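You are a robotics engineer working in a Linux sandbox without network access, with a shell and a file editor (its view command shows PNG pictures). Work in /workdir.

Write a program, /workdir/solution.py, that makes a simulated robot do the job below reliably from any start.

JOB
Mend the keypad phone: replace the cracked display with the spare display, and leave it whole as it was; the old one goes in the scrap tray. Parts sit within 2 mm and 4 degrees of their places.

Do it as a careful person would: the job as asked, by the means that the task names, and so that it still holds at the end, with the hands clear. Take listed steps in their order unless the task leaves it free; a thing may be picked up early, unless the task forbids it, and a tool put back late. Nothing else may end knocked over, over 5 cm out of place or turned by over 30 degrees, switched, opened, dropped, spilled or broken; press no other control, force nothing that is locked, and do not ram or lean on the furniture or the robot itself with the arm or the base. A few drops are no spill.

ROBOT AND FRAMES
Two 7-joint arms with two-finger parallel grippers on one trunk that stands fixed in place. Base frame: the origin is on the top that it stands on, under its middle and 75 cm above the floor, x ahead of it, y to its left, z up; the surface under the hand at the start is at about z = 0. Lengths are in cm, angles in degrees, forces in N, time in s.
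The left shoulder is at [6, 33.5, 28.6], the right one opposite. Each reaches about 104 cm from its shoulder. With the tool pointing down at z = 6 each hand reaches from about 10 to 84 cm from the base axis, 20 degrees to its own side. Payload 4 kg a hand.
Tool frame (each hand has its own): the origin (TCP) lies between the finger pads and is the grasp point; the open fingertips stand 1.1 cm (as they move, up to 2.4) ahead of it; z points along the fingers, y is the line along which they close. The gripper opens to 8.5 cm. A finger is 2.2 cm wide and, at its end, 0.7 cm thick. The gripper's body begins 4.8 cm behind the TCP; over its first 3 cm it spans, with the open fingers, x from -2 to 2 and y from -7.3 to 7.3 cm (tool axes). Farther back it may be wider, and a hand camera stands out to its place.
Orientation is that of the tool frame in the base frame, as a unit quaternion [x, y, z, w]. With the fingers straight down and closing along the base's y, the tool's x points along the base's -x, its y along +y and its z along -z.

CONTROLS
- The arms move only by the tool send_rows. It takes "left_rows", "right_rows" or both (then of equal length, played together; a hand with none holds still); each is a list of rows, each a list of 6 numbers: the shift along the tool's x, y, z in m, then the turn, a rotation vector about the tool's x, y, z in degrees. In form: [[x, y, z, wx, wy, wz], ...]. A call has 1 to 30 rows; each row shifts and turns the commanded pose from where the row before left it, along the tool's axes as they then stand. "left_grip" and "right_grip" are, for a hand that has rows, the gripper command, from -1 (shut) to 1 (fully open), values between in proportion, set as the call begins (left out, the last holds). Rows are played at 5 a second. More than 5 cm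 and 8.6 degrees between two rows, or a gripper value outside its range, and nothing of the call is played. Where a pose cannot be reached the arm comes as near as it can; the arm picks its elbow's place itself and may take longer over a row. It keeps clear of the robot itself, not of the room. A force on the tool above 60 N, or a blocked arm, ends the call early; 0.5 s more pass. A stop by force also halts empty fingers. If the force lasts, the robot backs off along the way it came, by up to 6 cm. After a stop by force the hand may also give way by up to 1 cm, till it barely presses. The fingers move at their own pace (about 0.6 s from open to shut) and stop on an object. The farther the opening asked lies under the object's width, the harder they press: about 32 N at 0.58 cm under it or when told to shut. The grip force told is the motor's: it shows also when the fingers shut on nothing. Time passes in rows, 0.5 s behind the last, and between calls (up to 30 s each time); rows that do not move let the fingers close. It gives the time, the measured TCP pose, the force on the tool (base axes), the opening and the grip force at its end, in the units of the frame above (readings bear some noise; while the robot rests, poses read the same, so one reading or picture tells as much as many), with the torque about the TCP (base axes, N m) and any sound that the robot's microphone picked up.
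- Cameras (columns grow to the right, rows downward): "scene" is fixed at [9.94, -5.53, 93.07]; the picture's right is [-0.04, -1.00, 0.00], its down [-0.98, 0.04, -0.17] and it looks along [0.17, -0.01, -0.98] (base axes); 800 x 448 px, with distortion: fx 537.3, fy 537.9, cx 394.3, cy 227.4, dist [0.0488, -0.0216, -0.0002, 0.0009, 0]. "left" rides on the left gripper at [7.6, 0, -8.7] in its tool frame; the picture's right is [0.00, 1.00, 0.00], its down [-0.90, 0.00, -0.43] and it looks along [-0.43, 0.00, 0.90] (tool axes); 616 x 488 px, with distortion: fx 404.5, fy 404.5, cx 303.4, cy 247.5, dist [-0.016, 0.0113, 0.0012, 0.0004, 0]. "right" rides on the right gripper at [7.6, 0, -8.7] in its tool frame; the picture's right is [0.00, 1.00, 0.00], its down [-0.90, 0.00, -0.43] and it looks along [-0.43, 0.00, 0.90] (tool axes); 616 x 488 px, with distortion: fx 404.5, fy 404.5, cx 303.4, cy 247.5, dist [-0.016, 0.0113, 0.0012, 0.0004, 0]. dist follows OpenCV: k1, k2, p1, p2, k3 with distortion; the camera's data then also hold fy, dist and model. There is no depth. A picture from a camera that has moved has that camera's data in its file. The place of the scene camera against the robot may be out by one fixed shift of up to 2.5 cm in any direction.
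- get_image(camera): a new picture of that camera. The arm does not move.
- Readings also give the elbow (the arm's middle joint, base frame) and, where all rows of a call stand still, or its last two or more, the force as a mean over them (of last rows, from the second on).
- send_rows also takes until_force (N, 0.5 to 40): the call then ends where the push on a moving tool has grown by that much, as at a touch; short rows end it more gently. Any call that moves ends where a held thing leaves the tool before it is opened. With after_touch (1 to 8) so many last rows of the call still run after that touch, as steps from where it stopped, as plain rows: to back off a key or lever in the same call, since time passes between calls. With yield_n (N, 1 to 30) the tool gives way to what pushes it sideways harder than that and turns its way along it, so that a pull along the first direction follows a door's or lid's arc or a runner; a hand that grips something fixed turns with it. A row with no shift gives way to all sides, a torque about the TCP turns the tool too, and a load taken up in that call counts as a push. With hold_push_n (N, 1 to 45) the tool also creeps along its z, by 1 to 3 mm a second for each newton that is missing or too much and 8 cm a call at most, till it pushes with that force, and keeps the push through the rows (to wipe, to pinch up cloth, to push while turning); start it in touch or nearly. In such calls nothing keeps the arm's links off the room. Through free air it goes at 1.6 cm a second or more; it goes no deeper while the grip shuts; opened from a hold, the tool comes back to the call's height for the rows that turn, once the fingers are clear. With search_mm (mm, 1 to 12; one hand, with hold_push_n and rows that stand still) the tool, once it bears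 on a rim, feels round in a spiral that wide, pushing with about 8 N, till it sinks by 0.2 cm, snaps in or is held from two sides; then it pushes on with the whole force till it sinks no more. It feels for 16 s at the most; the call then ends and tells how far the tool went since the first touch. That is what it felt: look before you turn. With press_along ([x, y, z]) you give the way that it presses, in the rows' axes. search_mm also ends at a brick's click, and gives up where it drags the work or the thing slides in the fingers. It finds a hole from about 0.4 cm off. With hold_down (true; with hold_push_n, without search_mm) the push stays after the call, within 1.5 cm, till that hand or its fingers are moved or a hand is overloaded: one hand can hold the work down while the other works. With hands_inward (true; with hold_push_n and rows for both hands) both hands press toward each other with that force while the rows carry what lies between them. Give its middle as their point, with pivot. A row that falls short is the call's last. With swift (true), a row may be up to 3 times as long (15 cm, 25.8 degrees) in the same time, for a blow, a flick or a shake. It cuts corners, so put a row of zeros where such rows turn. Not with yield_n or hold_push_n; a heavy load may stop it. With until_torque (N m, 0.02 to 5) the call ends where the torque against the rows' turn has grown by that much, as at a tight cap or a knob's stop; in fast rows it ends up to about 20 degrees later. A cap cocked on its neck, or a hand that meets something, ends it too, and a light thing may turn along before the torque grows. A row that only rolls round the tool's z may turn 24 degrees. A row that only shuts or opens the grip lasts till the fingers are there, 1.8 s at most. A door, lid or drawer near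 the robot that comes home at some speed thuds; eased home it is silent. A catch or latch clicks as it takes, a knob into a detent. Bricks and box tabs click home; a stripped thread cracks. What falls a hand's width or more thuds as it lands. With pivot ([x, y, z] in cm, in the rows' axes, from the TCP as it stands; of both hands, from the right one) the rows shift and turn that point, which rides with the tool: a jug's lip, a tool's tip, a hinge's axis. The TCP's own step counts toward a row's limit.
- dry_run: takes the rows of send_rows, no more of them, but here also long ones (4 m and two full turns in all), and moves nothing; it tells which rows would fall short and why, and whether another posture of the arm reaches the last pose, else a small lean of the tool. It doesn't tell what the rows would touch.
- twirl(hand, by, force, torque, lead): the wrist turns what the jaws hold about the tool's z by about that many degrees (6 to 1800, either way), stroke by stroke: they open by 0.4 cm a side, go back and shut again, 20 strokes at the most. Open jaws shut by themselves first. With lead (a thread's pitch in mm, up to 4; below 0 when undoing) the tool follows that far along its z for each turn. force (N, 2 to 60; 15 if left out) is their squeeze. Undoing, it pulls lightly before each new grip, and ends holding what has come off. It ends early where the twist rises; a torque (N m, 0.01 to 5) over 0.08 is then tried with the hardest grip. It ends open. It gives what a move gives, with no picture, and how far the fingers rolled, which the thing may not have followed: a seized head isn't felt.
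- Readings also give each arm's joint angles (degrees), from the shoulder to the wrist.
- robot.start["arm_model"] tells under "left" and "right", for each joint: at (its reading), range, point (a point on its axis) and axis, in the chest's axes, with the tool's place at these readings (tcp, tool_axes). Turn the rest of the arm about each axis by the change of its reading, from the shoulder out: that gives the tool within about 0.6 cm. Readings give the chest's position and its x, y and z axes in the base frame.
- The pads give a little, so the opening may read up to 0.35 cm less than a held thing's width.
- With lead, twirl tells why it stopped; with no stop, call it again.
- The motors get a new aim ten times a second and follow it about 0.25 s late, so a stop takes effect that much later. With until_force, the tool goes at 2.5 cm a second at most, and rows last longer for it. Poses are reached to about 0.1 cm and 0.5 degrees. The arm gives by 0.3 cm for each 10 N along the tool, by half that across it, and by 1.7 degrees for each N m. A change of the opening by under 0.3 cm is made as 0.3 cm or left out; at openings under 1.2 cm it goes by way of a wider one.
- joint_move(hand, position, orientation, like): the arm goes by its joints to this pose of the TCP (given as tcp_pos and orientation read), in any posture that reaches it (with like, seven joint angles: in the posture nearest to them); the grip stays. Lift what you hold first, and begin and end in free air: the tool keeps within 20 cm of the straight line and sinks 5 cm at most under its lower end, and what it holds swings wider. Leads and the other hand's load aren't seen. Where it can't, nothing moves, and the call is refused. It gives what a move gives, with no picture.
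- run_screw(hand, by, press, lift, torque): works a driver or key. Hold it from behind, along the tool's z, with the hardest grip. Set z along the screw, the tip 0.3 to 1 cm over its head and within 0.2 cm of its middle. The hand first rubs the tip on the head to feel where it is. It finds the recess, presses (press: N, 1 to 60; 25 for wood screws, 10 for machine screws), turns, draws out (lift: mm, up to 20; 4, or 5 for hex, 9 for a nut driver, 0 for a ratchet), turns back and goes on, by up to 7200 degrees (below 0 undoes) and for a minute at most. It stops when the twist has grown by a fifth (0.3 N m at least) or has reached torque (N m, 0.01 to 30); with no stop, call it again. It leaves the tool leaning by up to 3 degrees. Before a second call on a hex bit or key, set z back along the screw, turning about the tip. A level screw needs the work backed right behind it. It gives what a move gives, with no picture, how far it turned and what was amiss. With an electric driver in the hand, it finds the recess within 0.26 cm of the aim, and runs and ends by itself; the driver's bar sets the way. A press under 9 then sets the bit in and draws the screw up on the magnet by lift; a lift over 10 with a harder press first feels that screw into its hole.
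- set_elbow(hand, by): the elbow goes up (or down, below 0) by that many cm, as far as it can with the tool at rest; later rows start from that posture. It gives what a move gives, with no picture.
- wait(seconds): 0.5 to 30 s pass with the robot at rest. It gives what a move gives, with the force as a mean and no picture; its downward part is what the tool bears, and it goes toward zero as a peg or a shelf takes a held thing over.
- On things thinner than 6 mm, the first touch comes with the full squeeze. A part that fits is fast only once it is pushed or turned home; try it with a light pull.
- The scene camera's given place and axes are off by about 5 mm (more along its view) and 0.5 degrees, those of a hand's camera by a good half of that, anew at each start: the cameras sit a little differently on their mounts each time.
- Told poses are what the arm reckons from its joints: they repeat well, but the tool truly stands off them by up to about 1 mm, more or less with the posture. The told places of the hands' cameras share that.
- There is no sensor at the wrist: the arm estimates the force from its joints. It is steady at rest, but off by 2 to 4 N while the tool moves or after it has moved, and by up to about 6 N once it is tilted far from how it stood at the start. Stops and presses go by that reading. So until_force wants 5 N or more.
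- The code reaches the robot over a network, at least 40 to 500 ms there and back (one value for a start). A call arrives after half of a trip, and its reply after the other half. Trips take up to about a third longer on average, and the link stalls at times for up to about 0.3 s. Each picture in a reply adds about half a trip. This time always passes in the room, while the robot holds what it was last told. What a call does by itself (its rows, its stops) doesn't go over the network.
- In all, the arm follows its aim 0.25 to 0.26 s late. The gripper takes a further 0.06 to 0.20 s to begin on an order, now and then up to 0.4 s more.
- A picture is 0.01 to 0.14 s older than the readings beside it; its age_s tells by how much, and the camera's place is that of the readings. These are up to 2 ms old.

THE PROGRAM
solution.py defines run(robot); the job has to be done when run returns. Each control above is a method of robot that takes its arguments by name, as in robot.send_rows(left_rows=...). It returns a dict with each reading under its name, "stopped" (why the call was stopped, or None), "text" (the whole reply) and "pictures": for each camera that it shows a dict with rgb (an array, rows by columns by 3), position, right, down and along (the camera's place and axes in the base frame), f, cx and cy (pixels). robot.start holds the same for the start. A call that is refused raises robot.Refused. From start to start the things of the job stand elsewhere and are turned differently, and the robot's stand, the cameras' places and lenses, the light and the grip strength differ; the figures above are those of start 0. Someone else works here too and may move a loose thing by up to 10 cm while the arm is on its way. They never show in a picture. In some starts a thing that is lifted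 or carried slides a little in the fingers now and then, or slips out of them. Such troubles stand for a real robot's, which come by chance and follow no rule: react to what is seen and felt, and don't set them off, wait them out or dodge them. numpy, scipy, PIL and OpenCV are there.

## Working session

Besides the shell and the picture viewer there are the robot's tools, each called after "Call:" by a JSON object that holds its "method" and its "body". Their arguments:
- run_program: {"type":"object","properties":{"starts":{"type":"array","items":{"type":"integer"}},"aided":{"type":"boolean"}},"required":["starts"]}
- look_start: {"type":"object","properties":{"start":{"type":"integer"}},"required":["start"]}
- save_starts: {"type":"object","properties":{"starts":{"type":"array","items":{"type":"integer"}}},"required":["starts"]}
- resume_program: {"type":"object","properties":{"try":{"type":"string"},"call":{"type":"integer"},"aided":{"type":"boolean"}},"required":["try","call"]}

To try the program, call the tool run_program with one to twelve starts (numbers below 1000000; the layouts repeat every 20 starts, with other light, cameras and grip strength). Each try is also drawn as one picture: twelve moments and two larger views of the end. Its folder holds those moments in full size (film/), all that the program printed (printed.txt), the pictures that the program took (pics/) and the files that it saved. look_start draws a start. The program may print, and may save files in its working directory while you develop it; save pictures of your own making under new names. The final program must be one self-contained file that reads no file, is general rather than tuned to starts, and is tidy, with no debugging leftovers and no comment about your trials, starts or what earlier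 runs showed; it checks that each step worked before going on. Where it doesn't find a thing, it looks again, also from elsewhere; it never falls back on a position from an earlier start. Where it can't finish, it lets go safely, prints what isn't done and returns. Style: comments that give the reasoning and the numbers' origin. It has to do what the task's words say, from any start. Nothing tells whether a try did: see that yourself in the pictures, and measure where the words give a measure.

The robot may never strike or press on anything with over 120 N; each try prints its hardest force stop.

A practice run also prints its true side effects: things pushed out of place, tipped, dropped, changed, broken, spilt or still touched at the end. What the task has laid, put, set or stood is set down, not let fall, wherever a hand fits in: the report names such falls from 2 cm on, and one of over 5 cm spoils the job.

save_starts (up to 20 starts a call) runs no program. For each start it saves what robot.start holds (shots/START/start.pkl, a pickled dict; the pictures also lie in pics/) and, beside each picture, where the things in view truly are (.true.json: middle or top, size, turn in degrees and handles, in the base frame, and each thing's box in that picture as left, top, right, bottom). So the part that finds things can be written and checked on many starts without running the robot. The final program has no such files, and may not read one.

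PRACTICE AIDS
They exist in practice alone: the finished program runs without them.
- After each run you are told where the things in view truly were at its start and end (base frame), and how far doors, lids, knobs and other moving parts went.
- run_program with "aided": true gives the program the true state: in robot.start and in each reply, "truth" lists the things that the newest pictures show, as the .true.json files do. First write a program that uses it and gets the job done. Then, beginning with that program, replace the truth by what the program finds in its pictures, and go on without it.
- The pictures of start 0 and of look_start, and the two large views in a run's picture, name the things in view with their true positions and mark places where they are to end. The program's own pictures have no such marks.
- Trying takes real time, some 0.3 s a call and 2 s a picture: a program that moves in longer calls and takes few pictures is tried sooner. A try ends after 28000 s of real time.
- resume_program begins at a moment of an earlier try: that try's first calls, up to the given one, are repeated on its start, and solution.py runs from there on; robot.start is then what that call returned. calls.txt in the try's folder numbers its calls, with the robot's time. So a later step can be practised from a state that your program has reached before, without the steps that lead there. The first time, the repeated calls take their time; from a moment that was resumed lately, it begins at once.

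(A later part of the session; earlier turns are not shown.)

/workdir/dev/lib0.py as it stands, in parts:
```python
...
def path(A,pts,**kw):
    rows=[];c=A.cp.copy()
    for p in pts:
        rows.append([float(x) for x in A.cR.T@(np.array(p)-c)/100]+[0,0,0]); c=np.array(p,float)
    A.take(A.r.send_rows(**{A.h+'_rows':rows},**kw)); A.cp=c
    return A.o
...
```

Call:
{"method": "run_program", "body": {"starts": [412,413,414,415,416,417,418,419,420,421,422,423], "aided": false}}

```text
start 412: the program ran to its end; ended at 223 s after 190 calls; force stops 0; side effects: none; picture: runs/075_start412/film.png
truly, at the start (base frame, cm): spare display middle [24.3, 8.2, 1.3], turned -78.0 degrees; keypad middle [26.2, -5.0, 2.3], turned -90.0 degrees; display bezel middle [31.3, -5.0, 2.2], turned -90.0 degrees; phone cover middle [28.8, -5.0, 2.2], turned -90.0 degrees; cracked display middle [31.5, -5.0, 2.2], turned -90.0 degrees; scrap top [24.2, -19.3, 0.4], turned -115.0 degrees; leaflet middle [56.2, -7.3, 13.3], turned -87.0 degrees; parts mat middle [28.7, 13.8, 0.6], turned -78.0 degrees; keypad phone middle [28.8, -5.0, 1.5], turned -90.0 degrees; scrap tray middle [24.2, -19.3, 1.1], turned -115.0 degrees
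truly, at the end (base frame, cm): spare display middle [31.5, -5.0, 2.2], turned -90.0 degrees; keypad middle [26.3, -5.0, 2.3], turned -90.0 degrees; display bezel middle [31.3, -5.0, 2.2], turned -90.0 degrees; phone cover middle [28.8, -5.0, 2.2], turned -90.0 degrees; cracked display middle [24.3, -19.3, 0.6], turned -125.0 degrees; scrap top [24.2, -19.3, 0.4], turned -115.0 degrees; parts mat middle [28.7, 13.8, 0.6], turned -78.0 degrees; keypad phone middle [28.8, -5.0, 1.5], turned -90.0 degrees; leaflet middle [56.2, -7.3, 13.3], turned -87.0 degrees; scrap tray middle [24.2, -19.3, 1.1], turned -115.0 degrees
The phone is whole again with the spare display, and the cracked one is in the scrap tray.

start 413: the program ran to its end; ended at 273 s after 224 calls; force stops 0; side effects: none; picture: runs/075_start413/film.png
truly, at the start (base frame, cm): spare display middle [15.1, 6.7, 1.3], turned -70.0 degrees; keypad middle [21.2, -5.0, 2.3], turned -90.0 degrees; display bezel middle [26.3, -5.0, 2.2], turned -90.0 degrees; phone cover middle [23.8, -5.0, 2.2], turned -90.0 degrees; cracked display middle [26.5, -5.0, 2.2], turned -90.0 degrees; scrap top [13.5, -17.5, 0.4], turned -80.0 degrees; leaflet middle [52.7, -0.7, 13.3], turned -92.0 degrees
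truly, at the end (base frame, cm): spare display middle [26.5, -5.0, 2.2], turned -90.0 degrees; keypad middle [21.2, -5.0, 2.3], turned -90.0 degrees; display bezel middle [26.3, -5.0, 2.2], turned -90.0 degrees; phone cover middle [23.8, -5.0, 2.2], turned -90.0 degrees; cracked display middle [13.5, -17.7, 0.6], turned -131.0 degrees; scrap top [13.5, -17.6, 0.4], turned -80.0 degrees; parts mat middle [18.7, 12.7, 0.6], turned -70.0 degrees; keypad phone middle [23.8, -5.0, 1.5], turned -90.0 degrees; leaflet middle [52.7, -0.7, 13.3], turned -92.0 degrees; scrap tray middle [13.5, -17.6, 1.1], turned -80.0 degrees
take off the cover: the cover slipped out of the fingers
fit the cover: the cover needs a new grip
The phone is whole again with the spare display, and the cracked one is in the scrap tray.

start 414: the program ran to its end; ended at 269 s after 222 calls; force stops 0; side effects: none; picture: runs/075_start414/film.png
truly, at the start (base frame, cm): spare display middle [22.2, 7.4, 1.3], turned -97.0 degrees; keypad middle [26.2, -5.0, 2.3], turned -90.0 degrees; display bezel middle [31.3, -5.0, 2.2], turned -90.0 degrees; phone cover middle [28.8, -5.0, 2.2], turned -90.0 degrees; cracked display middle [31.5, -5.0, 2.2], turned -90.0 degrees; scrap top [21.9, -22.9, 0.4], turned -100.0 degrees; leaflet middle [56.2, -8.4, 13.3], turned -91.0 degrees; parts mat middle [28.2, 11.2, 0.6], turned -97.0 degrees; keypad phone middle [28.8, -5.0, 1.5], turned -90.0 degrees; scrap tray middle [21.9, -22.9, 1.1], turned -100.0 degrees
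truly, at the end (base frame, cm): spare display middle [31.6, -5.0, 2.2], turned -90.0 degrees; keypad middle [26.3, -5.0, 2.3], turned -90.0 degrees; display bezel middle [31.3, -5.0, 2.2], turned -90.0 degrees; phone cover middle [28.8, -5.0, 2.2], turned -90.0 degrees; cracked display middle [22.0, -22.9, 0.6], turned -127.0 degrees; scrap top [21.9, -22.9, 0.4], turned -100.0 degrees; parts mat middle [28.2, 11.2, 0.6], turned -97.0 degrees; keypad phone middle [28.8, -5.0, 1.5], turned -90.0 degrees; leaflet middle [56.2, -8.4, 13.3], turned -91.0 degrees; scrap tray middle [21.9, -22.9, 1.1], turned -100.0 degrees
take off the keypad: the keypad slipped out of the fingers
fit the spare display: the spare display is not down on its seat
The phone is whole again with the spare display, and the cracked one is in the scrap tray.

start 415: the program ran to its end; ended at 426 s after 287 calls; force stops 0; side effects: none; picture: runs/075_start415/film.png
truly, at the start (base frame, cm): spare display middle [25.1, 12.0, 1.3], turned -95.0 degrees; keypad middle [26.2, -5.0, 2.3], turned -90.0 degrees; display bezel middle [31.3, -5.0, 2.2], turned -90.0 degrees; phone cover middle [28.8, -5.0, 2.2], turned -90.0 degrees; cracked display middle [31.5, -5.0, 2.2], turned -90.0 degrees; scrap top [35.6, -27.4, 0.4], turned -114.0 degrees; parts mat middle [31.0, 16.0, 0.6], turned -95.0 degrees; leaflet middle [57.2, -15.4, 13.3], turned -85.0 degrees; scrap tray middle [35.6, -27.4, 1.1], turned -114.0 degrees; keypad phone middle [28.8, -5.0, 1.5], turned -90.0 degrees; shield can middle [44.5, 47.2, 1.2], turned -90.0 degrees
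truly, at the end (base frame, cm): spare display middle [31.5, -5.0, 2.2], turned -90.0 degrees; keypad middle [26.2, -5.0, 2.3], turned -90.0 degrees; display bezel middle [31.2, -5.0, 2.2], turned -90.0 degrees; phone cover middle [28.8, -5.0, 2.2], turned -90.0 degrees; cracked display middle [35.8, -27.5, 0.6], turned -122.0 degrees; scrap top [35.6, -27.4, 0.4], turned -114.0 degrees; parts mat middle [31.0, 16.0, 0.6], turned -95.0 degrees; keypad phone middle [28.8, -5.0, 1.5], turned -90.0 degrees; leaflet middle [57.2, -15.4, 13.3], turned -85.0 degrees
take off the bezel: the bezel slipped out of the fingers
fit the spare display: the spare display slipped out of the fingers
fit the spare display: the fingers closed badly on the spare display
fit the spare display: the spare display needs a new grip
fit the spare display: the spare display slipped out of the fingers
The phone is whole again with the spare display, and the cracked one is in the scrap tray.

start 416: the program ran to its end; ended at 264 s after 185 calls; force stops 0; side effects: none; picture: runs/075_start416/film.png
truly, at the start (base frame, cm): spare display middle [28.6, 11.5, 1.3], turned -90.0 degrees; keypad middle [26.2, -5.0, 2.3], turned -90.0 degrees; display bezel middle [31.3, -5.0, 2.2], turned -90.0 degrees; phone cover middle [28.8, -5.0, 2.2], turned -90.0 degrees; cracked display middle [31.5, -5.0, 2.2], turned -90.0 degrees; scrap top [33.6, -24.5, 0.4], turned -101.0 degrees; parts mat middle [34.1, 15.9, 0.6], turned -90.0 degrees; leaflet middle [59.6, -14.0, 13.3], turned -93.0 degrees; scrap tray middle [33.6, -24.5, 1.1], turned -101.0 degrees; keypad phone middle [28.8, -5.0, 1.5], turned -90.0 degrees; shield can middle [44.5, 47.2, 1.2], turned -90.0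 degrees
truly, at the end (base frame, cm): spare display middle [31.5, -5.0, 2.2], turned -90.0 degrees; keypad middle [26.3, -5.1, 2.4], turned -90.0 degrees; display bezel middle [31.3, -5.0, 2.2], turned -90.0 degrees; phone cover middle [28.8, -5.0, 2.2], turned -90.0 degrees; cracked display middle [33.7, -24.7, 0.6], turned -122.0 degrees; scrap top [33.6, -24.5, 0.4], turned -101.0 degrees; parts mat middle [34.1, 16.0, 0.6], turned -90.0 degrees; keypad phone middle [28.8, -5.0, 1.5], turned -90.0 degrees; leaflet middle [59.6, -14.0, 13.3], turned -93.0 degrees; scrap tray middle [33.6, -24.5, 1.1], turned -101.0 degrees
The phone is whole again with the spare display, and the cracked one is in the scrap tray.

start 417: the program ran to its end; ended at 232 s after 206 calls; force stops 0; side effects: none; picture: runs/075_start417/film.png
truly, at the start (base frame, cm): spare display middle [27.2, 11.0, 1.3], turned -106.0 degrees; keypad middle [26.2, -5.0, 2.3], turned -90.0 degrees; display bezel middle [31.3, -5.0, 2.2], turned -90.0 degrees; phone cover middle [28.8, -5.0, 2.2], turned -90.0 degrees; cracked display middle [31.5, -5.0, 2.2], turned -90.0 degrees; scrap top [23.2, -27.5, 0.4], turned -69.0 degrees; leaflet middle [58.1, -10.1, 13.3], turned -87.0 degrees; parts mat middle [33.7, 13.9, 0.6], turned -106.0 degrees; keypad phone middle [28.8, -5.0, 1.5], turned -90.0 degrees; scrap tray middle [23.2, -27.5, 1.1], turned -69.0 degrees
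truly, at the end (base frame, cm): spare display middle [31.5, -5.0, 2.2], turned -90.0 degrees; keypad middle [26.3, -5.0, 2.3], turned -90.0 degrees; display bezel middle [31.3, -5.0, 2.2], turned -90.0 degrees; phone cover middle [28.8, -5.0, 2.2], turned -90.0 degrees; cracked display middle [23.2, -27.6, 0.6], turned -127.0 degrees; scrap top [23.2, -27.5, 0.4], turned -69.0 degrees; parts mat middle [33.7, 13.9, 0.6], turned -106.0 degrees; keypad phone middle [28.8, -5.0, 1.5], turned -90.0 degrees; leaflet middle [58.1, -10.1, 13.3], turned -87.0 degrees; scrap tray middle [23.2, -27.5, 1.1], turned -69.0 degrees
fit the spare display: the spare display is not down on its seat
The phone is whole again with the spare display, and the cracked one is in the scrap tray.

start 418: the program ran to its end; ended at 254 s after 205 calls; force stops 0; side effects: none; picture: runs/075_start418/film.png
truly, at the start (base frame, cm): spare display middle [21.6, 10.6, 1.3], turned -81.0 degrees; keypad middle [26.2, -5.0, 2.3], turned -90.0 degrees; display bezel middle [31.3, -5.0, 2.2], turned -90.0 degrees; phone cover middle [28.8, -5.0, 2.2], turned -90.0 degrees; cracked display middle [31.5, -5.0, 2.2], turned -90.0 degrees; scrap top [21.8, -25.4, 0.4], turned -72.0 degrees; leaflet middle [57.6, 0.2, 13.3], turned -85.0 degrees; parts mat middle [26.3, 15.9, 0.6], turned -81.0 degrees; keypad phone middle [28.8, -5.0, 1.5], turned -90.0 degrees; scrap tray middle [21.8, -25.4, 1.1], turned -72.0 degrees; shield can middle [44.5, 47.2, 1.2], turned -90.0 degrees
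truly, at the end (base frame, cm): spare display middle [31.5, -5.0, 2.2], turned -90.0 degrees; keypad middle [26.3, -5.0, 2.3], turned -90.0 degrees; display bezel middle [31.3, -5.0, 2.2], turned -90.0 degrees; phone cover middle [28.8, -5.0, 2.2], turned -90.0 degrees; cracked display middle [21.9, -25.4, 0.6], turned -128.0 degrees; scrap top [21.8, -25.4, 0.4], turned -72.0 degrees; parts mat middle [26.3, 15.9, 0.6], turned -81.0 degrees; keypad phone middle [28.8, -5.0, 1.5], turned -90.0 degrees; leaflet middle [57.6, 0.2, 13.3], turned -85.0 degrees
put the cracked display in the scrap tray: the cracked display slipped out of the fingers
The phone is whole again with the spare display, and the cracked one is in the scrap tray.

start 419: the program ran to its end; ended at 234 s after 189 calls; force stops 0; side effects: none; picture: runs/075_start419/film.png
truly, at the start (base frame, cm): spare display middle [19.6, 8.9, 1.3], turned -123.0 degrees; keypad middle [26.2, -10.0, 2.3], turned -90.0 degrees; display bezel middle [31.3, -10.0, 2.2], turned -90.0 degrees; phone cover middle [28.8, -10.0, 2.2], turned -90.0 degrees; cracked display middle [31.5, -10.0, 2.2], turned -90.0 degrees; scrap top [32.0, -31.3, 0.4], turned -126.0 degrees; leaflet middle [56.4, -1.6, 13.3], turned -90.0 degrees; scrap tray middle [32.0, -31.3, 1.1], turned -126.0 degrees; parts mat middle [26.6, 9.6, 0.6], turned -123.0 degrees
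truly, at the end (base frame, cm): spare display middle [31.5, -10.0, 2.2], turned -90.0 degrees; keypad middle [26.2, -10.1, 2.4], turned -90.0 degrees; display bezel middle [31.2, -10.0, 2.2], turned -90.0 degrees; phone cover middle [28.8, -10.0, 2.2], turned -90.0 degrees; cracked display middle [32.2, -31.4, 0.6], turned -124.0 degrees; scrap top [32.0, -31.3, 0.4], turned -126.0 degrees; parts mat middle [26.6, 9.6, 0.6], turned -123.0 degrees; keypad phone middle [28.8, -10.0, 1.5], turned -90.0 degrees; leaflet middle [56.4, -1.6, 13.3], turned -90.0 degrees; scrap tray middle [32.0, -31.3, 1.1], turned -126.0 degrees; shield can middle [44.5, 42.2, 1.2], turned -90.0 degrees
The phone is whole again with the spare display, and the cracked one is in the scrap tray.

start 420: the program ran to its end; ended at 239 s after 191 calls; force stops 0; side effects: none; picture: runs/075_start420/film.png
truly, at the start (base frame, cm): spare display middle [26.5, 11.3, 1.3], turned -86.0 degrees; keypad middle [26.2, -5.0, 2.3], turned -90.0 degrees; display bezel middle [31.3, -5.0, 2.2], turned -90.0 degrees; phone cover middle [28.8, -5.0, 2.2], turned -90.0 degrees; cracked display middle [31.5, -5.0, 2.2], turned -90.0 degrees; scrap top [27.6, -21.6, 0.4], turned -90.0 degrees; leaflet middle [57.3, -4.9, 13.3], turned -97.0 degrees; parts mat middle [31.6, 16.2, 0.6], turned -86.0 degrees; scrap tray middle [27.6, -21.6, 1.1], turned -90.0 degrees; keypad phone middle [28.8, -5.0, 1.5], turned -90.0 degrees; shield can middle [44.5, 47.2, 1.2], turned -90.0 degrees
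truly, at the end (base frame, cm): spare display middle [31.5, -5.0, 2.2], turned -90.0 degrees; keypad middle [26.2, -5.0, 2.3], turned -90.0 degrees; display bezel middle [31.3, -5.0, 2.2], turned -90.0 degrees; phone cover middle [28.8, -5.0, 2.2], turned -90.0 degrees; cracked display middle [27.7, -21.6, 0.6], turned -124.0 degrees; scrap top [27.6, -21.6, 0.4], turned -90.0 degrees; parts mat middle [31.6, 16.2, 0.6], turned -86.0 degrees; keypad phone middle [28.8, -5.0, 1.5], turned -90.0 degrees; leaflet middle [57.3, -4.9, 13.3], turned -97.0 degrees; scrap tray middle [27.6, -21.6, 1.1], turned -90.0 degrees
The phone is whole again with the spare display, and the cracked one is in the scrap tray.

start 421: the program ran to its end; ended at 318 s after 221 calls; force stops 0; side effects: none; picture: runs/075_start421/film.png
truly, at the start (base frame, cm): spare display middle [21.8, 12.2, 1.3], turned -85.0 degrees; keypad middle [26.2, -5.0, 2.3], turned -90.0 degrees; display bezel middle [31.3, -5.0, 2.2], turned -90.0 degrees; phone cover middle [28.8, -5.0, 2.2], turned -90.0 degrees; cracked display middle [31.5, -5.0, 2.2], turned -90.0 degrees; scrap top [25.2, -22.2, 0.4], turned -66.0 degrees; leaflet middle [55.9, -4.3, 13.3], turned -85.0 degrees; scrap tray middle [25.2, -22.2, 1.1], turned -66.0 degrees; parts mat middle [26.9, 17.1, 0.6], turned -85.0 degrees; keypad phone middle [28.8, -5.0, 1.5], turned -90.0 degrees
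truly, at the end (base frame, cm): spare display middle [31.5, -5.0, 2.2], turned -90.0 degrees; keypad middle [26.3, -5.0, 2.3], turned -90.0 degrees; display bezel middle [31.3, -5.0, 2.2], turned -90.0 degrees; phone cover middle [28.8, -5.0, 2.2], turned -90.0 degrees; cracked display middle [25.2, -22.3, 0.6], turned -126.0 degrees; scrap top [25.2, -22.2, 0.4], turned -66.0 degrees; parts mat middle [26.9, 17.1, 0.6], turned -85.0 degrees; keypad phone middle [28.8, -5.0, 1.5], turned -90.0 degrees; leaflet middle [55.9, -4.3, 13.3], turned -85.0 degrees; scrap tray middle [25.2, -22.2, 1.1], turned -66.0 degrees
fit the spare display: the spare display is not down on its seat
fit the cover: the cover slipped out of the fingers
The phone is whole again with the spare display, and the cracked one is in the scrap tray.

start 422: the program ran to its end; ended at 324 s after 215 calls; force stops 0; side effects: none; picture: runs/075_start422/film.png
truly, at the start (base frame, cm): spare display middle [33.1, 9.1, 1.3], turned -69.0 degrees; keypad middle [26.2, -5.0, 2.3], turned -90.0 degrees; display bezel middle [31.3, -5.0, 2.2], turned -90.0 degrees; phone cover middle [28.8, -5.0, 2.2], turned -90.0 degrees; cracked display middle [31.5, -5.0, 2.2], turned -90.0 degrees; scrap top [23.1, -17.0, 0.4], turned -87.0 degrees; leaflet middle [60.5, -11.3, 13.3], turned -91.0 degrees; parts mat middle [36.6, 15.3, 0.6], turned -69.0 degrees; scrap tray middle [23.1, -17.0, 1.1], turned -87.0 degrees; keypad phone middle [28.8, -5.0, 1.5], turned -90.0 degrees
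truly, at the end (base frame, cm): spare display middle [31.5, -5.0, 2.2], turned -90.0 degrees; keypad middle [26.3, -5.1, 2.4], turned -90.0 degrees; display bezel middle [31.3, -5.1, 2.2], turned -90.0 degrees; phone cover middle [28.8, -5.1, 2.2], turned -90.0 degrees; cracked display middle [23.1, -17.1, 0.6], turned -125.0 degrees; scrap top [23.1, -17.0, 0.4], turned -87.0 degrees; parts mat middle [36.6, 15.3, 0.6], turned -69.0 degrees; keypad phone middle [28.8, -5.1, 1.5], turned -90.0 degrees; scrap tray middle [23.1, -17.0, 1.1], turned -87.0 degrees; leaflet middle [60.5, -11.3, 13.3], turned -91.0 degrees
fit the bezel: the bezel slipped out of the fingers
fit the bezel: the bezel needs a new grip
The phone is whole again with the spare display, and the cracked one is in the scrap tray.

start 423: the program ran to its end; ended at 274 s after 210 calls; force stops 0; side effects: none; picture: runs/075_start423/film.png
truly, at the start (base frame, cm): spare display middle [24.4, 11.6, 1.3], turned -93.0 degrees; keypad middle [26.2, -5.0, 2.3], turned -90.0 degrees; display bezel middle [31.3, -5.0, 2.2], turned -90.0 degrees; phone cover middle [28.8, -5.0, 2.2], turned -90.0 degrees; cracked display middle [31.5, -5.0, 2.2], turned -90.0 degrees; scrap top [17.2, -18.3, 0.4], turned -65.0 degrees; leaflet middle [55.1, -7.4, 13.3], turned -90.0 degrees; parts mat middle [30.1, 15.8, 0.6], turned -93.0 degrees; keypad phone middle [28.8, -5.0, 1.5], turned -90.0 degrees
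truly, at the end (base frame, cm): spare display middle [31.5, -5.0, 2.2], turned -90.0 degrees; keypad middle [26.2, -5.0, 2.3], turned -90.0 degrees; display bezel middle [31.2, -5.0, 2.2], turned -90.0 degrees; phone cover middle [28.8, -5.0, 2.2], turned -90.0 degrees; cracked display middle [17.2, -18.3, 0.6], turned -129.0 degrees; scrap top [17.2, -18.3, 0.4], turned -65.0 degrees; parts mat middle [30.1, 15.8, 0.6], turned -93.0 degrees; keypad phone middle [28.8, -5.0, 1.5], turned -90.0 degrees; leaflet middle [55.1, -7.4, 13.3], turned -90.0 degrees; scrap tray middle [17.2, -18.3, 1.1], turned -65.0 degrees
take off the cover: the place for the cover was not as expected
fit the cover: the cover slipped out of the fingers
The phone is whole again with the spare display, and the cracked one is in the scrap tray.
```

```bash
cd /workdir && cat dev/endcheck.py | head -60 && python3 dev/endcheck.py 075; for d in runs/075_*; do echo $d $(grep -ci snap $d/calls.txt); done; ls runs/075_start415
```

```text
# usage: endcheck.py RUN  -> cover and keypad, last picture against first close picture (mm)
exec(open('/workdir/dev/use.py').read())
import json
def vw(p):
    d=json.load(open(p[:-4]+'.json')); d['rgb']=cv2.imread(p)[:,:,::-1].copy(); return View(d)
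def meas(p):
    v=vw(p); c=v.camera
    g=shift(c[0,3]+7.6,c[1,3],2.55)
    C=find(v,COVER,g,2.0,10)
    if C is None: return None
    K=Fit(v,KEYPAD,C@shift(-2.63,0,0.107),LOOSE,(4,3,2,2))
    return C,K.pose,K.match
for r in sorted(glob.glob(f'/workdir/runs/{sys.argv[1]}_*')):
    ps=sorted(glob.glob(r+'/pics/*_left.png'),key=lambda p:int(os.path.basename(p).split('_')[0]))
    last=meas(ps[-1]); cl=np.array(json.load(open(ps[-1][:-4]+'.json'))['position'])
    first=None
    for p in ps[1:25]:
        if np.linalg.norm(np.array(json.load(open(p[:-4]+'.json'))['position'])-cl)<.6:
            first=meas(p); break
    if first is None or last is None: print(r,'?'); continue
    hz=lambda T,m: carry(T,m.corners()[1::2])[:,2]
    print(r[-8:],'cover dz',(10*(hz(last[0],COVER)-hz(first[0],COVER))).round(1),'keypad dz',(10*(hz(last[1],KEYPAD)-hz(first[1],KEYPAD))).round(1),'keypad dxy',(10*((inverse(last[0])@last[1])[:2,3]-(inverse(first[0])@first[1])[:2,3])).round(1),round(last[2],2))
start412 cover dz [0.2 0.2 0.1 0.2] keypad dz [0.1 0.2 0.  0.2] keypad dxy [ 0.1 -0.1] 0.78
start413 cover dz [-0.3 -0.2 -0.3 -0.3] keypad dz [-0.2 -0.2 -0.3 -0.3] keypad dxy [-0.1 -0. ] 0.78
start414 cover dz [ 0.2 -0.3  0.1 -0.4] keypad dz [-0.1 -0.2 -0.1 -0.2] keypad dxy [ 0.3 -0.1] 0.77
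start415 cover dz [ 0.2  0.4 -0.5 -0.3] keypad dz [-0.  -0.2 -0.1 -0.3] keypad dxy [-0.  0.] 0.84
start416 cover dz [-0.3 -0.6  0.  -0.2] keypad dz [ 0.2  0.1  0.  -0.1] keypad dxy [-0.2 -0.2] 0.79
start417 cover dz [0.2 0.3 0.3 0.3] keypad dz [0.1 0.1 0.1 0. ] keypad dxy [0.4 0. ] 0.75
start418 cover dz [ 0.1  0.  -0.4 -0.5] keypad dz [-0.3 -0.2 -0.2 -0.1] keypad dxy [-0.2 -0.1] 0.78
start419 cover dz [0.1 0.1 0.4 0.4] keypad dz [0.2 0.1 0.3 0.2] keypad dxy [ 0.2 -0.3] 0.73
start420 cover dz [0.4 0.5 0.4 0.5] keypad dz [0.2 0.3 0.3 0.4] keypad dxy [-0.2 -0.1] 0.74
start421 cover dz [-0.1 -0.1  0.1  0.1] keypad dz [-0.1 -0.1  0.  -0. ] keypad dxy [ 0.1 -0.3] 0.74
start422 cover dz [ 0.2  0.2 -0.1 -0. ] keypad dz [-0.1 -0.2 -0.1 -0.1] keypad dxy [ 0.3 -0. ] 0.79
start423 cover dz [0.2 0.2 0.2 0.3] keypad dz [0.2 0.2 0.1 0.2] keypad dxy [-0.2 -0.1] 0.74
runs/075_start412 0
runs/075_start413 0
runs/075_start414 0
runs/075_start415 0
runs/075_start416 0
runs/075_start417 0
runs/075_start418 0
runs/075_start419 0
runs/075_start420 0
runs/075_start421 0
runs/075_start422 0
runs/075_start423 0
calls.txt
film
film.png
pics
printed.txt
solution.py
```

View /workdir/runs/075_start415/film.png

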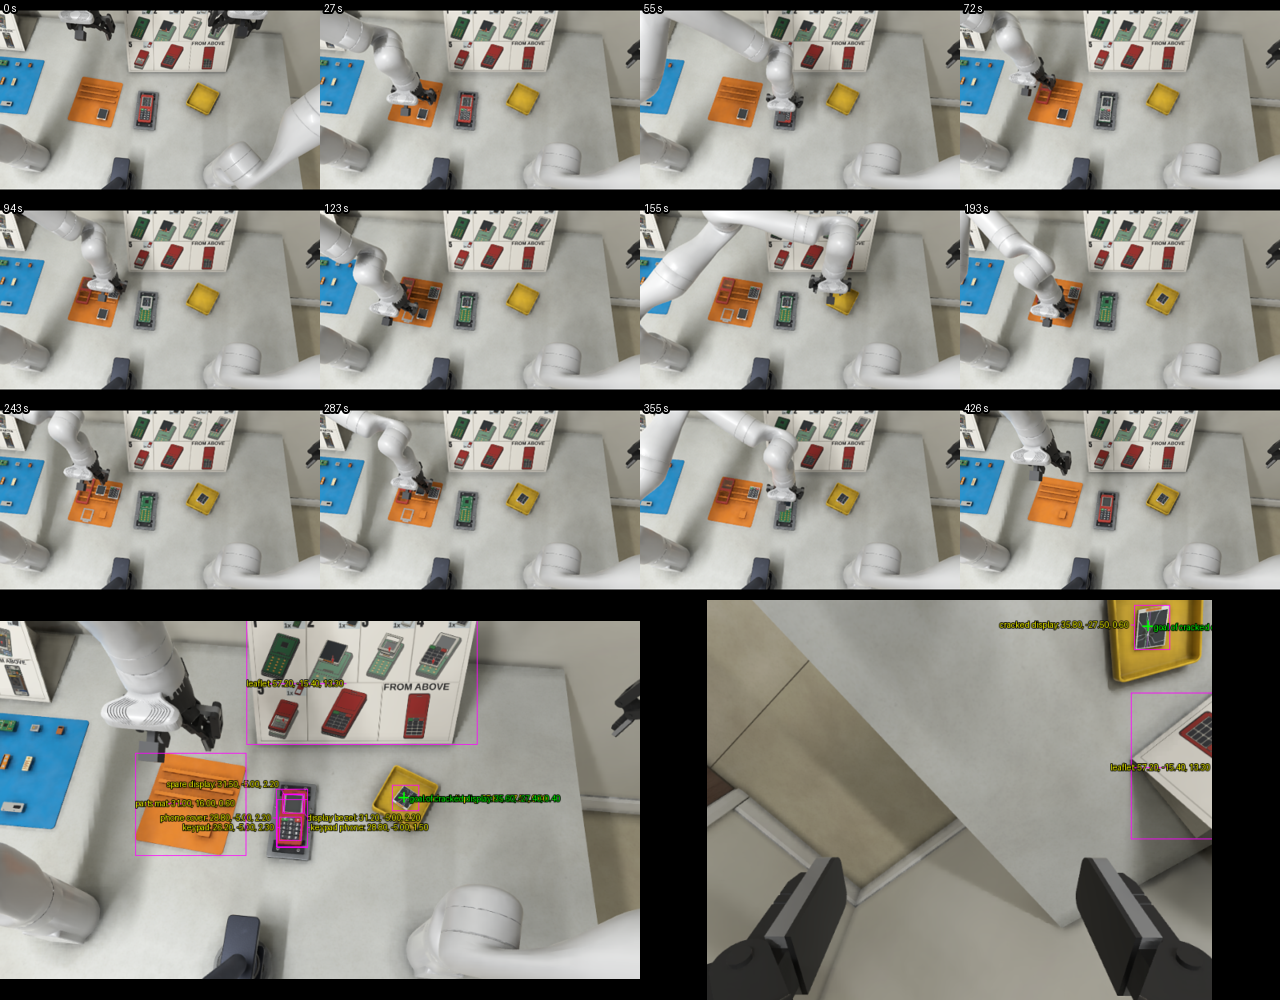

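Call:
{"method": "run_program", "body": {"starts": [424,425,426,427,428,429,430,431,432,433,434,435], "aided": false}}

```text
start 424: the program ran to its end; ended at 248 s after 185 calls; force stops 0; side effects: none; picture: runs/076_start424/film.png
truly, at the start (base frame, cm): spare display middle [19.0, 9.1, 1.3], turned -90.0 degrees; keypad middle [26.2, -5.0, 2.3], turned -90.0 degrees; display bezel middle [31.3, -5.0, 2.2], turned -90.0 degrees; phone cover middle [28.8, -5.0, 2.2], turned -90.0 degrees; cracked display middle [31.5, -5.0, 2.2], turned -90.0 degrees; scrap top [21.2, -19.0, 0.4], turned -103.0 degrees; leaflet middle [57.6, 1.8, 13.3], turned -90.0 degrees; scrap tray middle [21.2, -19.0, 1.1], turned -103.0 degrees; keypad phone middle [28.8, -5.0, 1.5], turned -90.0 degrees; parts mat middle [24.5, 13.6, 0.6], turned -90.0 degrees
truly, at the end (base frame, cm): spare display middle [31.5, -5.0, 2.2], turned -90.0 degrees; keypad middle [26.3, -5.0, 2.3], turned -90.0 degrees; display bezel middle [31.3, -5.0, 2.2], turned -90.0 degrees; phone cover middle [28.8, -5.0, 2.2], turned -90.0 degrees; cracked display middle [21.4, -19.0, 0.6], turned -127.0 degrees; scrap top [21.2, -19.0, 0.4], turned -103.0 degrees; parts mat middle [24.5, 13.6, 0.6], turned -90.0 degrees; keypad phone middle [28.8, -5.0, 1.5], turned -90.0 degrees; leaflet middle [57.6, 1.8, 13.3], turned -90.0 degrees; scrap tray middle [21.2, -19.0, 1.1], turned -103.0 degrees
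The phone is whole again with the spare display, and the cracked one is in the scrap tray.

start 425: the program ran to its end; ended at 320 s after 265 calls; force stops 0; side effects: none; picture: runs/076_start425/film.png
truly, at the start (base frame, cm): spare display middle [20.8, 6.7, 1.3], turned -73.0 degrees; keypad middle [26.2, -5.0, 2.3], turned -90.0 degrees; display bezel middle [31.3, -5.0, 2.2], turned -90.0 degrees; phone cover middle [28.8, -5.0, 2.2], turned -90.0 degrees; cracked display middle [31.5, -5.0, 2.2], turned -90.0 degrees; scrap top [36.4, -19.7, 0.4], turned -91.0 degrees; leaflet middle [55.9, -7.6, 13.3], turned -88.0 degrees; scrap tray middle [36.4, -19.7, 1.1], turned -91.0 degrees; parts mat middle [24.8, 12.6, 0.6], turned -73.0 degrees
truly, at the end (base frame, cm): spare display middle [31.5, -4.9, 2.2], turned -90.0 degrees; keypad middle [26.3, -5.0, 2.3], turned -90.0 degrees; display bezel middle [31.3, -5.0, 2.2], turned -90.0 degrees; phone cover middle [28.8, -5.0, 2.2], turned -90.0 degrees; cracked display middle [36.4, -19.7, 0.6], turned -120.0 degrees; scrap top [36.4, -19.7, 0.4], turned -91.0 degrees; parts mat middle [24.8, 12.6, 0.6], turned -73.0 degrees; keypad phone middle [28.8, -5.0, 1.5], turned -90.0 degrees; leaflet middle [55.9, -7.6, 13.3], turned -88.0 degrees; scrap tray middle [36.4, -19.7, 1.1], turned -91.0 degrees
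fit the bezel: the bezel is not down on its seat
fit the bezel: the bezel is not down on its seat
The phone is whole again with the spare display, and the cracked one is in the scrap tray.

start 426: the program ran to its end; ended at 273 s after 198 calls; force stops 0; side effects: none; picture: runs/076_start426/film.png
truly, at the start (base frame, cm): spare display middle [20.4, 11.8, 1.3], turned -115.0 degrees; keypad middle [21.2, -5.0, 2.3], turned -90.0 degrees; display bezel middle [26.3, -5.0, 2.2], turned -90.0 degrees; phone cover middle [23.8, -5.0, 2.2], turned -90.0 degrees; cracked display middle [26.5, -5.0, 2.2], turned -90.0 degrees; scrap top [23.3, -16.3, 0.4], turned 104.0 degrees; leaflet middle [53.6, -1.7, 13.3], turned -86.0 degrees; parts mat middle [27.3, 13.5, 0.6], turned -115.0 degrees; scrap tray middle [23.3, -16.3, 1.1], turned 104.0 degrees; shield can middle [39.5, 47.2, 1.2], turned -90.0 degrees
truly, at the end (base frame, cm): spare display middle [26.5, -5.0, 2.2], turned -90.0 degrees; keypad middle [21.3, -5.0, 2.3], turned -90.0 degrees; display bezel middle [26.3, -5.0, 2.2], turned -90.0 degrees; phone cover middle [23.8, -5.0, 2.2], turned -90.0 degrees; cracked display middle [23.8, -14.6, 0.6], turned -117.0 degrees; scrap top [23.3, -16.3, 0.4], turned 104.0 degrees; parts mat middle [27.3, 13.5, 0.6], turned -115.0 degrees; keypad phone middle [23.8, -5.0, 1.5], turned -90.0 degrees; leaflet middle [53.6, -1.7, 13.3], turned -86.0 degrees; scrap tray middle [23.3, -16.3, 1.1], turned 104.0 degrees
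take off the bezel: the bezel slipped out of the fingers
put the cracked display in the scrap tray: the cracked display slipped out of the fingers
The phone is whole again with the spare display, and the cracked one is in the scrap tray.

start 427: the program ran to its end; ended at 331 s after 222 calls; force stops 0; side effects: none; picture: runs/076_start427/film.png
truly, at the start (base frame, cm): spare display middle [25.3, 6.3, 1.3], turned -92.0 degrees; keypad middle [26.2, -5.0, 2.3], turned -90.0 degrees; display bezel middle [31.3, -5.0, 2.2], turned -90.0 degrees; phone cover middle [28.8, -5.0, 2.2], turned -90.0 degrees; cracked display middle [31.5, -5.0, 2.2], turned -90.0 degrees; scrap top [21.5, -19.6, 0.4], turned -55.0 degrees; leaflet middle [56.7, -7.2, 13.3], turned -84.0 degrees; parts mat middle [30.9, 10.7, 0.6], turned -92.0 degrees; scrap tray middle [21.5, -19.6, 1.1], turned -55.0 degrees; keypad phone middle [28.8, -5.0, 1.5], turned -90.0 degrees
truly, at the end (base frame, cm): spare display middle [31.6, -5.0, 2.2], turned -90.0 degrees; keypad middle [26.3, -5.0, 2.3], turned -90.0 degrees; display bezel middle [31.3, -5.0, 2.2], turned -90.0 degrees; phone cover middle [28.8, -5.0, 2.2], turned -90.0 degrees; cracked display middle [21.5, -19.7, 0.6], turned -127.0 degrees; scrap top [21.5, -19.6, 0.4], turned -55.0 degrees; parts mat middle [30.9, 10.7, 0.6], turned -92.0 degrees; keypad phone middle [28.8, -5.0, 1.5], turned -90.0 degrees; leaflet middle [56.7, -7.2, 13.3], turned -84.0 degrees; scrap tray middle [21.5, -19.6, 1.1], turned -55.0 degrees
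take off the cover: the cover slipped out of the fingers
take off the cover: a finger landed on something beside the cover
fit the cover: the cover slipped out of the fingers
The phone is whole again with the spare display, and the cracked one is in the scrap tray.

start 428: the program ran to its end; ended at 267 s after 190 calls; force stops 0; side effects: none; picture: runs/076_start428/film.png
truly, at the start (base frame, cm): spare display middle [11.8, 9.7, 1.3], turned -101.0 degrees; keypad middle [21.2, -5.0, 2.3], turned -90.0 degrees; display bezel middle [26.3, -5.0, 2.2], turned -90.0 degrees; phone cover middle [23.8, -5.0, 2.2], turned -90.0 degrees; cracked display middle [26.5, -5.0, 2.2], turned -90.0 degrees; scrap top [28.4, -26.2, 0.4], turned -70.0 degrees; leaflet middle [52.8, 0.1, 13.3], turned -90.0 degrees; keypad phone middle [23.8, -5.0, 1.5], turned -90.0 degrees; scrap tray middle [28.4, -26.2, 1.1], turned -70.0 degrees; parts mat middle [18.1, 13.1, 0.6], turned -101.0 degrees
truly, at the end (base frame, cm): spare display middle [26.5, -5.0, 2.2], turned -90.0 degrees; keypad middle [21.3, -5.0, 2.3], turned -90.0 degrees; display bezel middle [26.3, -5.0, 2.2], turned -90.0 degrees; phone cover middle [23.8, -5.0, 2.2], turned -90.0 degrees; cracked display middle [28.4, -26.4, 0.6], turned -124.0 degrees; scrap top [28.4, -26.2, 0.4], turned -70.0 degrees; parts mat middle [18.1, 13.1, 0.6], turned -101.0 degrees; keypad phone middle [23.8, -5.0, 1.5], turned -90.0 degrees; leaflet middle [52.8, 0.1, 13.3], turned -90.0 degrees
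The phone is whole again with the spare display, and the cracked one is in the scrap tray.

start 429: the program ran to its end; ended at 219 s after 197 calls; force stops 0; side effects: none; picture: runs/076_start429/film.png
truly, at the start (base frame, cm): spare display middle [19.7, 5.2, 1.3], turned -86.0 degrees; keypad middle [26.2, -5.0, 2.3], turned -90.0 degrees; display bezel middle [31.3, -5.0, 2.2], turned -90.0 degrees; phone cover middle [28.8, -5.0, 2.2], turned -90.0 degrees; cracked display middle [31.5, -5.0, 2.2], turned -90.0 degrees; scrap top [22.9, -24.6, 0.4], turned -97.0 degrees; leaflet middle [55.3, -13.6, 13.3], turned -93.0 degrees; scrap tray middle [22.9, -24.6, 1.1], turned -97.0 degrees; parts mat middle [24.9, 10.0, 0.6], turned -86.0 degrees
truly, at the end (base frame, cm): spare display middle [31.5, -5.0, 2.2], turned -90.0 degrees; keypad middle [26.3, -5.0, 2.3], turned -90.0 degrees; display bezel middle [31.3, -5.0, 2.2], turned -90.0 degrees; phone cover middle [28.8, -5.0, 2.2], turned -90.0 degrees; cracked display middle [23.0, -24.8, 0.6], turned -127.0 degrees; scrap top [22.9, -24.6, 0.4], turned -97.0 degrees; parts mat middle [24.9, 10.1, 0.6], turned -86.0 degrees; keypad phone middle [28.8, -5.0, 1.5], turned -90.0 degrees; leaflet middle [55.3, -13.6, 13.3], turned -93.0 degrees; scrap tray middle [22.9, -24.6, 1.1], turned -97.0 degrees
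The phone is whole again with the spare display, and the cracked one is in the scrap tray.

start 430: the program ran to its end; ended at 250 s after 195 calls; force stops 0; side effects: none; picture: runs/076_start430/film.png
truly, at the start (base frame, cm): spare display middle [19.6, 14.8, 1.3], turned -121.0 degrees; keypad middle [26.2, -5.0, 2.3], turned -90.0 degrees; display bezel middle [31.3, -5.0, 2.2], turned -90.0 degrees; phone cover middle [28.8, -5.0, 2.2], turned -90.0 degrees; cracked display middle [31.5, -5.0, 2.2], turned -90.0 degrees; scrap top [34.1, -21.2, 0.4], turned -109.0 degrees; scrap tray middle [34.1, -21.2, 1.1], turned -109.0 degrees; leaflet middle [57.2, -12.4, 13.3], turned -94.0 degrees; parts mat middle [26.6, 15.8, 0.6], turned -121.0 degrees; keypad phone middle [28.8, -5.0, 1.5], turned -90.0 degrees
truly, at the end (base frame, cm): spare display middle [31.5, -5.0, 2.2], turned -90.0 degrees; keypad middle [26.2, -5.0, 2.3], turned -90.0 degrees; display bezel middle [31.3, -5.0, 2.2], turned -90.0 degrees; phone cover middle [28.8, -5.0, 2.2], turned -90.0 degrees; cracked display middle [34.2, -21.2, 0.6], turned -121.0 degrees; scrap top [34.1, -21.2, 0.4], turned -109.0 degrees; parts mat middle [26.6, 15.8, 0.6], turned -121.0 degrees; keypad phone middle [28.8, -5.0, 1.5], turned -90.0 degrees; leaflet middle [57.2, -12.4, 13.3], turned -94.0 degrees; scrap tray middle [34.1, -21.2, 1.1], turned -109.0 degrees
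The phone is whole again with the spare display, and the cracked one is in the scrap tray.

start 431: the program ran to its end; ended at 220 s after 191 calls; force stops 0; side effects: none; picture: runs/076_start431/film.png
truly, at the start (base frame, cm): spare display middle [17.6, 5.0, 1.3], turned -103.0 degrees; keypad middle [21.2, -10.0, 2.3], turned -90.0 degrees; display bezel middle [26.3, -10.0, 2.2], turned -90.0 degrees; phone cover middle [23.8, -10.0, 2.2], turned -90.0 degrees; cracked display middle [26.5, -10.0, 2.2], turned -90.0 degrees; leaflet middle [51.9, -1.1, 13.3], turned -91.0 degrees; scrap tray middle [27.2, -23.9, 1.1], turned -115.0 degrees; keypad phone middle [23.8, -10.0, 1.5], turned -90.0 degrees; parts mat middle [23.9, 8.2, 0.6], turned -103.0 degrees
truly, at the end (base frame, cm): spare display middle [26.5, -10.0, 2.2], turned -90.0 degrees; keypad middle [21.3, -10.1, 2.4], turned -90.0 degrees; display bezel middle [26.3, -10.0, 2.2], turned -90.0 degrees; phone cover middle [23.8, -10.0, 2.2], turned -90.0 degrees; cracked display middle [27.3, -24.0, 0.6], turned -125.0 degrees; scrap top [27.2, -23.9, 0.4], turned -115.0 degrees; parts mat middle [23.9, 8.2, 0.6], turned -103.0 degrees; leaflet middle [51.9, -1.1, 13.3], turned -91.0 degrees; keypad phone middle [23.8, -10.0, 1.5], turned -90.0 degrees; shield can middle [39.5, 42.2, 1.2], turned -90.0 degrees; scrap tray middle [27.2, -23.9, 1.1], turned -115.0 degrees
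The phone is whole again with the spare display, and the cracked one is in the scrap tray.

start 432: the program ran to its end; ended at 255 s after 195 calls; force stops 0; side effects: none; picture: runs/076_start432/film.png
truly, at the start (base frame, cm): spare display middle [24.3, 8.2, 1.3], turned -78.0 degrees; keypad middle [26.2, -5.0, 2.3], turned -90.0 degrees; display bezel middle [31.3, -5.0, 2.2], turned -90.0 degrees; phone cover middle [28.8, -5.0, 2.2], turned -90.0 degrees; cracked display middle [31.5, -5.0, 2.2], turned -90.0 degrees; scrap top [24.2, -19.3, 0.4], turned -115.0 degrees; leaflet middle [56.2, -7.3, 13.3], turned -87.0 degrees; parts mat middle [28.7, 13.8, 0.6], turned -78.0 degrees; keypad phone middle [28.8, -5.0, 1.5], turned -90.0 degrees; scrap tray middle [24.2, -19.3, 1.1], turned -115.0 degrees; shield can middle [44.5, 47.2, 1.2], turned -90.0 degrees
truly, at the end (base frame, cm): spare display middle [31.5, -5.0, 2.2], turned -90.0 degrees; keypad middle [26.2, -5.0, 2.3], turned -90.0 degrees; display bezel middle [31.3, -5.0, 2.2], turned -90.0 degrees; phone cover middle [28.8, -5.0, 2.2], turned -90.0 degrees; cracked display middle [24.3, -19.4, 0.6], turned -125.0 degrees; scrap top [24.2, -19.3, 0.4], turned -115.0 degrees; parts mat middle [28.7, 13.8, 0.6], turned -78.0 degrees; keypad phone middle [28.8, -5.0, 1.5], turned -90.0 degrees; leaflet middle [56.2, -7.3, 13.3], turned -87.0 degrees; scrap tray middle [24.2, -19.3, 1.1], turned -115.0 degrees
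fit the spare display: the spare display slipped out of the fingers
The phone is whole again with the spare display, and the cracked one is in the scrap tray.

start 433: the program ran to its end; ended at 228 s after 194 calls; force stops 0; side effects: none; picture: runs/076_start433/film.png
truly, at the start (base frame, cm): spare display middle [15.1, 6.7, 1.3], turned -70.0 degrees; keypad middle [21.2, -5.0, 2.3], turned -90.0 degrees; display bezel middle [26.3, -5.0, 2.2], turned -90.0 degrees; phone cover middle [23.8, -5.0, 2.2], turned -90.0 degrees; cracked display middle [26.5, -5.0, 2.2], turned -90.0 degrees; scrap top [13.5, -17.5, 0.4], turned -80.0 degrees; leaflet middle [52.7, -0.7, 13.3], turned -92.0 degrees; keypad phone middle [23.8, -5.0, 1.5], turned -90.0 degrees; parts mat middle [18.7, 12.7, 0.6], turned -70.0 degrees
truly, at the end (base frame, cm): spare display middle [26.5, -5.0, 2.2], turned -90.0 degrees; keypad middle [21.2, -5.0, 2.3], turned -90.0 degrees; display bezel middle [26.2, -5.0, 2.2], turned -90.0 degrees; phone cover middle [23.8, -5.0, 2.2], turned -90.0 degrees; cracked display middle [13.6, -17.7, 0.6], turned -131.0 degrees; scrap top [13.5, -17.6, 0.4], turned -80.0 degrees; parts mat middle [18.7, 12.7, 0.6], turned -70.0 degrees; keypad phone middle [23.8, -5.0, 1.5], turned -90.0 degrees; leaflet middle [52.7, -0.7, 13.3], turned -92.0 degrees; scrap tray middle [13.5, -17.6, 1.1], turned -80.0 degrees
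The phone is whole again with the spare display, and the cracked one is in the scrap tray.

start 434: the program ran to its end; ended at 239 s after 211 calls; force stops 0; side effects: none; picture: runs/076_start434/film.png
truly, at the start (base frame, cm): spare display middle [22.2, 7.4, 1.3], turned -97.0 degrees; keypad middle [26.2, -5.0, 2.3], turned -90.0 degrees; display bezel middle [31.3, -5.0, 2.2], turned -90.0 degrees; phone cover middle [28.8, -5.0, 2.2], turned -90.0 degrees; cracked display middle [31.5, -5.0, 2.2], turned -90.0 degrees; scrap top [21.9, -22.9, 0.4], turned -100.0 degrees; leaflet middle [56.2, -8.4, 13.3], turned -91.0 degrees; parts mat middle [28.2, 11.2, 0.6], turned -97.0 degrees; keypad phone middle [28.8, -5.0, 1.5], turned -90.0 degrees; scrap tray middle [21.9, -22.9, 1.1], turned -100.0 degrees
truly, at the end (base frame, cm): spare display middle [31.5, -5.0, 2.2], turned -89.0 degrees; keypad middle [26.3, -5.0, 2.3], turned -90.0 degrees; display bezel middle [31.3, -5.0, 2.2], turned -90.0 degrees; phone cover middle [28.8, -5.0, 2.2], turned -90.0 degrees; cracked display middle [22.0, -22.9, 0.6], turned -127.0 degrees; scrap top [21.9, -22.9, 0.4], turned -100.0 degrees; parts mat middle [28.2, 11.2, 0.6], turned -97.0 degrees; keypad phone middle [28.8, -5.0, 1.5], turned -90.0 degrees; leaflet middle [56.2, -8.4, 13.3], turned -91.0 degrees; scrap tray middle [21.9, -22.9, 1.1], turned -100.0 degrees
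fit the keypad: the keypad is not down on its seat
The phone is whole again with the spare display, and the cracked one is in the scrap tray.

start 435: the program ran to its end; ended at 219 s after 190 calls; force stops 0; side effects: none; picture: runs/076_start435/film.png
truly, at the start (base frame, cm): spare display middle [25.1, 12.0, 1.3], turned -95.0 degrees; keypad middle [26.2, -5.0, 2.3], turned -90.0 degrees; display bezel middle [31.3, -5.0, 2.2], turned -90.0 degrees; phone cover middle [28.8, -5.0, 2.2], turned -90.0 degrees; cracked display middle [31.5, -5.0, 2.2], turned -90.0 degrees; scrap top [35.6, -27.4, 0.4], turned -114.0 degrees; leaflet middle [57.2, -15.4, 13.3], turned -85.0 degrees; scrap tray middle [35.6, -27.4, 1.1], turned -114.0 degrees; parts mat middle [31.0, 16.0, 0.6], turned -95.0 degrees; keypad phone middle [28.8, -5.0, 1.5], turned -90.0 degrees
truly, at the end (base frame, cm): spare display middle [31.6, -5.0, 2.2], turned -90.0 degrees; keypad middle [26.3, -5.0, 2.3], turned -90.0 degrees; display bezel middle [31.3, -5.0, 2.2], turned -90.0 degrees; phone cover middle [28.8, -5.0, 2.2], turned -90.0 degrees; cracked display middle [35.8, -27.5, 0.6], turned -122.0 degrees; scrap top [35.6, -27.4, 0.4], turned -114.0 degrees; parts mat middle [31.0, 16.0, 0.6], turned -95.0 degrees; keypad phone middle [28.8, -5.0, 1.5], turned -90.0 degrees; leaflet middle [57.2, -15.4, 13.3], turned -85.0 degrees
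The phone is whole again with the spare display, and the cracked one is in the scrap tray.
```

```bash
cd /workdir && python3 dev/endcheck.py 076; cmp solution.py runs/076_start435/solution.py && cmp solution.py runs/075_start412/solution.py && echo "solution.py is the tested file"; echo "tries with slips:"; grep -l "slipped" runs/07[56]_*/printed.txt | wc -l; echo "slips:"; cat runs/07[56]_*/printed.txt | grep -c slipped; echo "tries with reseating:"; grep -l "not down on its seat" runs/07[56]_*/printed.txt | wc -l; cat runs/07[56]_*/printed.txt | grep -v "whole again" | sed 's/^[^:]*: //' | sort | uniq -c
python3 - <<'E'
import glob,os,cv2,numpy as np
ims=[]
for r in sorted(glob.glob('/workdir/runs/076_*')):
    ps=sorted(glob.glob(r+'/pics/*_left.png'),key=lambda p:int(os.path.basename(p).split('_')[0]))
    im=cv2.resize(cv2.imread(ps[-1])[40:488,130:490],None,fx=0.75,fy=0.75,interpolation=cv2.INTER_AREA)
    cv2.putText(im,r[-3:],(4,18),cv2.FONT_HERSHEY_SIMPLEX,0.6,(255,0,0),2); ims.append(im)
cv2.imwrite('/tmp/ends.png',np.vstack([np.hstack(ims[i:i+6]) for i in (0,6)]))
E
```

```text
start424 cover dz [ 0.1  0.2 -0.4 -0.3] keypad dz [-0.1 -0.1 -0.2 -0.1] keypad dxy [ 0.1 -0.1] 0.7
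start425 cover dz [0.6 0.4 0.9 0.8] keypad dz [0.5 0.4 0.6 0.5] keypad dxy [0.7 0.1] 0.79
start426 cover dz [0.3 0.1 0.2 0. ] keypad dz [0.3 0.2 0.1 0.1] keypad dxy [ 0.3 -0.1] 0.8
start427 cover dz [ 0.6  0.4  0.2 -0. ] keypad dz [0.3 0.4 0.2 0.2] keypad dxy [-0.1  0.1] 0.74
start428 cover dz [ 0.  -0.  -0.2 -0.2] keypad dz [-0.2 -0.2 -0.1 -0.1] keypad dxy [ 0.1 -0.2] 0.77
start429 cover dz [ 0.  -0.   0.3  0.2] keypad dz [-0.1 -0.1 -0.  -0.1] keypad dxy [ 0.5 -0.1] 0.77
start430 cover dz [ 0.2 -0.1  0.2 -0.1] keypad dz [0.2 0.1 0.1 0. ] keypad dxy [-0.2 -0.2] 0.72
start431 cover dz [-0.4 -0.4  0.7  0.7] keypad dz [ 0.  -0.   0.1  0. ] keypad dxy [ 0.7 -0.2] 0.78
start432 cover dz [-0.3 -0.1 -0.   0.1] keypad dz [0.1 0.2 0.1 0.2] keypad dxy [-0.2 -0.2] 0.73
start433 cover dz [ 0.3  0.5 -0.3 -0.1] keypad dz [0.3 0.2 0.1 0. ] keypad dxy [-0.1 -0.1] 0.71
start434 cover dz [0.3 0.5 0.1 0.4] keypad dz [0.3 0.2 0.3 0.2] keypad dxy [ 0.3 -0.1] 0.81
start435 cover dz [0.6 0.3 0.5 0.2] keypad dz [0.2 0.  0.4 0.2] keypad dxy [ 0.3 -0.1] 0.83
solution.py is the tested file
tries with slips:
10
slips:
14
tries with reseating:
5
      1 a finger landed on something beside the cover
      2 the bezel is not down on its seat
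      1 the bezel needs a new grip
      3 the bezel slipped out of the fingers
      1 the cover needs a new grip
      5 the cover slipped out of the fingers
      2 the cracked display slipped out of the fingers
      1 the fingers closed badly on the spare display
      1 the keypad is not down on its seat
      1 the keypad slipped out of the fingers
      1 the place for the cover was not as expected
      3 the spare display is not down on its seat
      1 the spare display needs a new grip
      3 the spare display slipped out of the fingers
```

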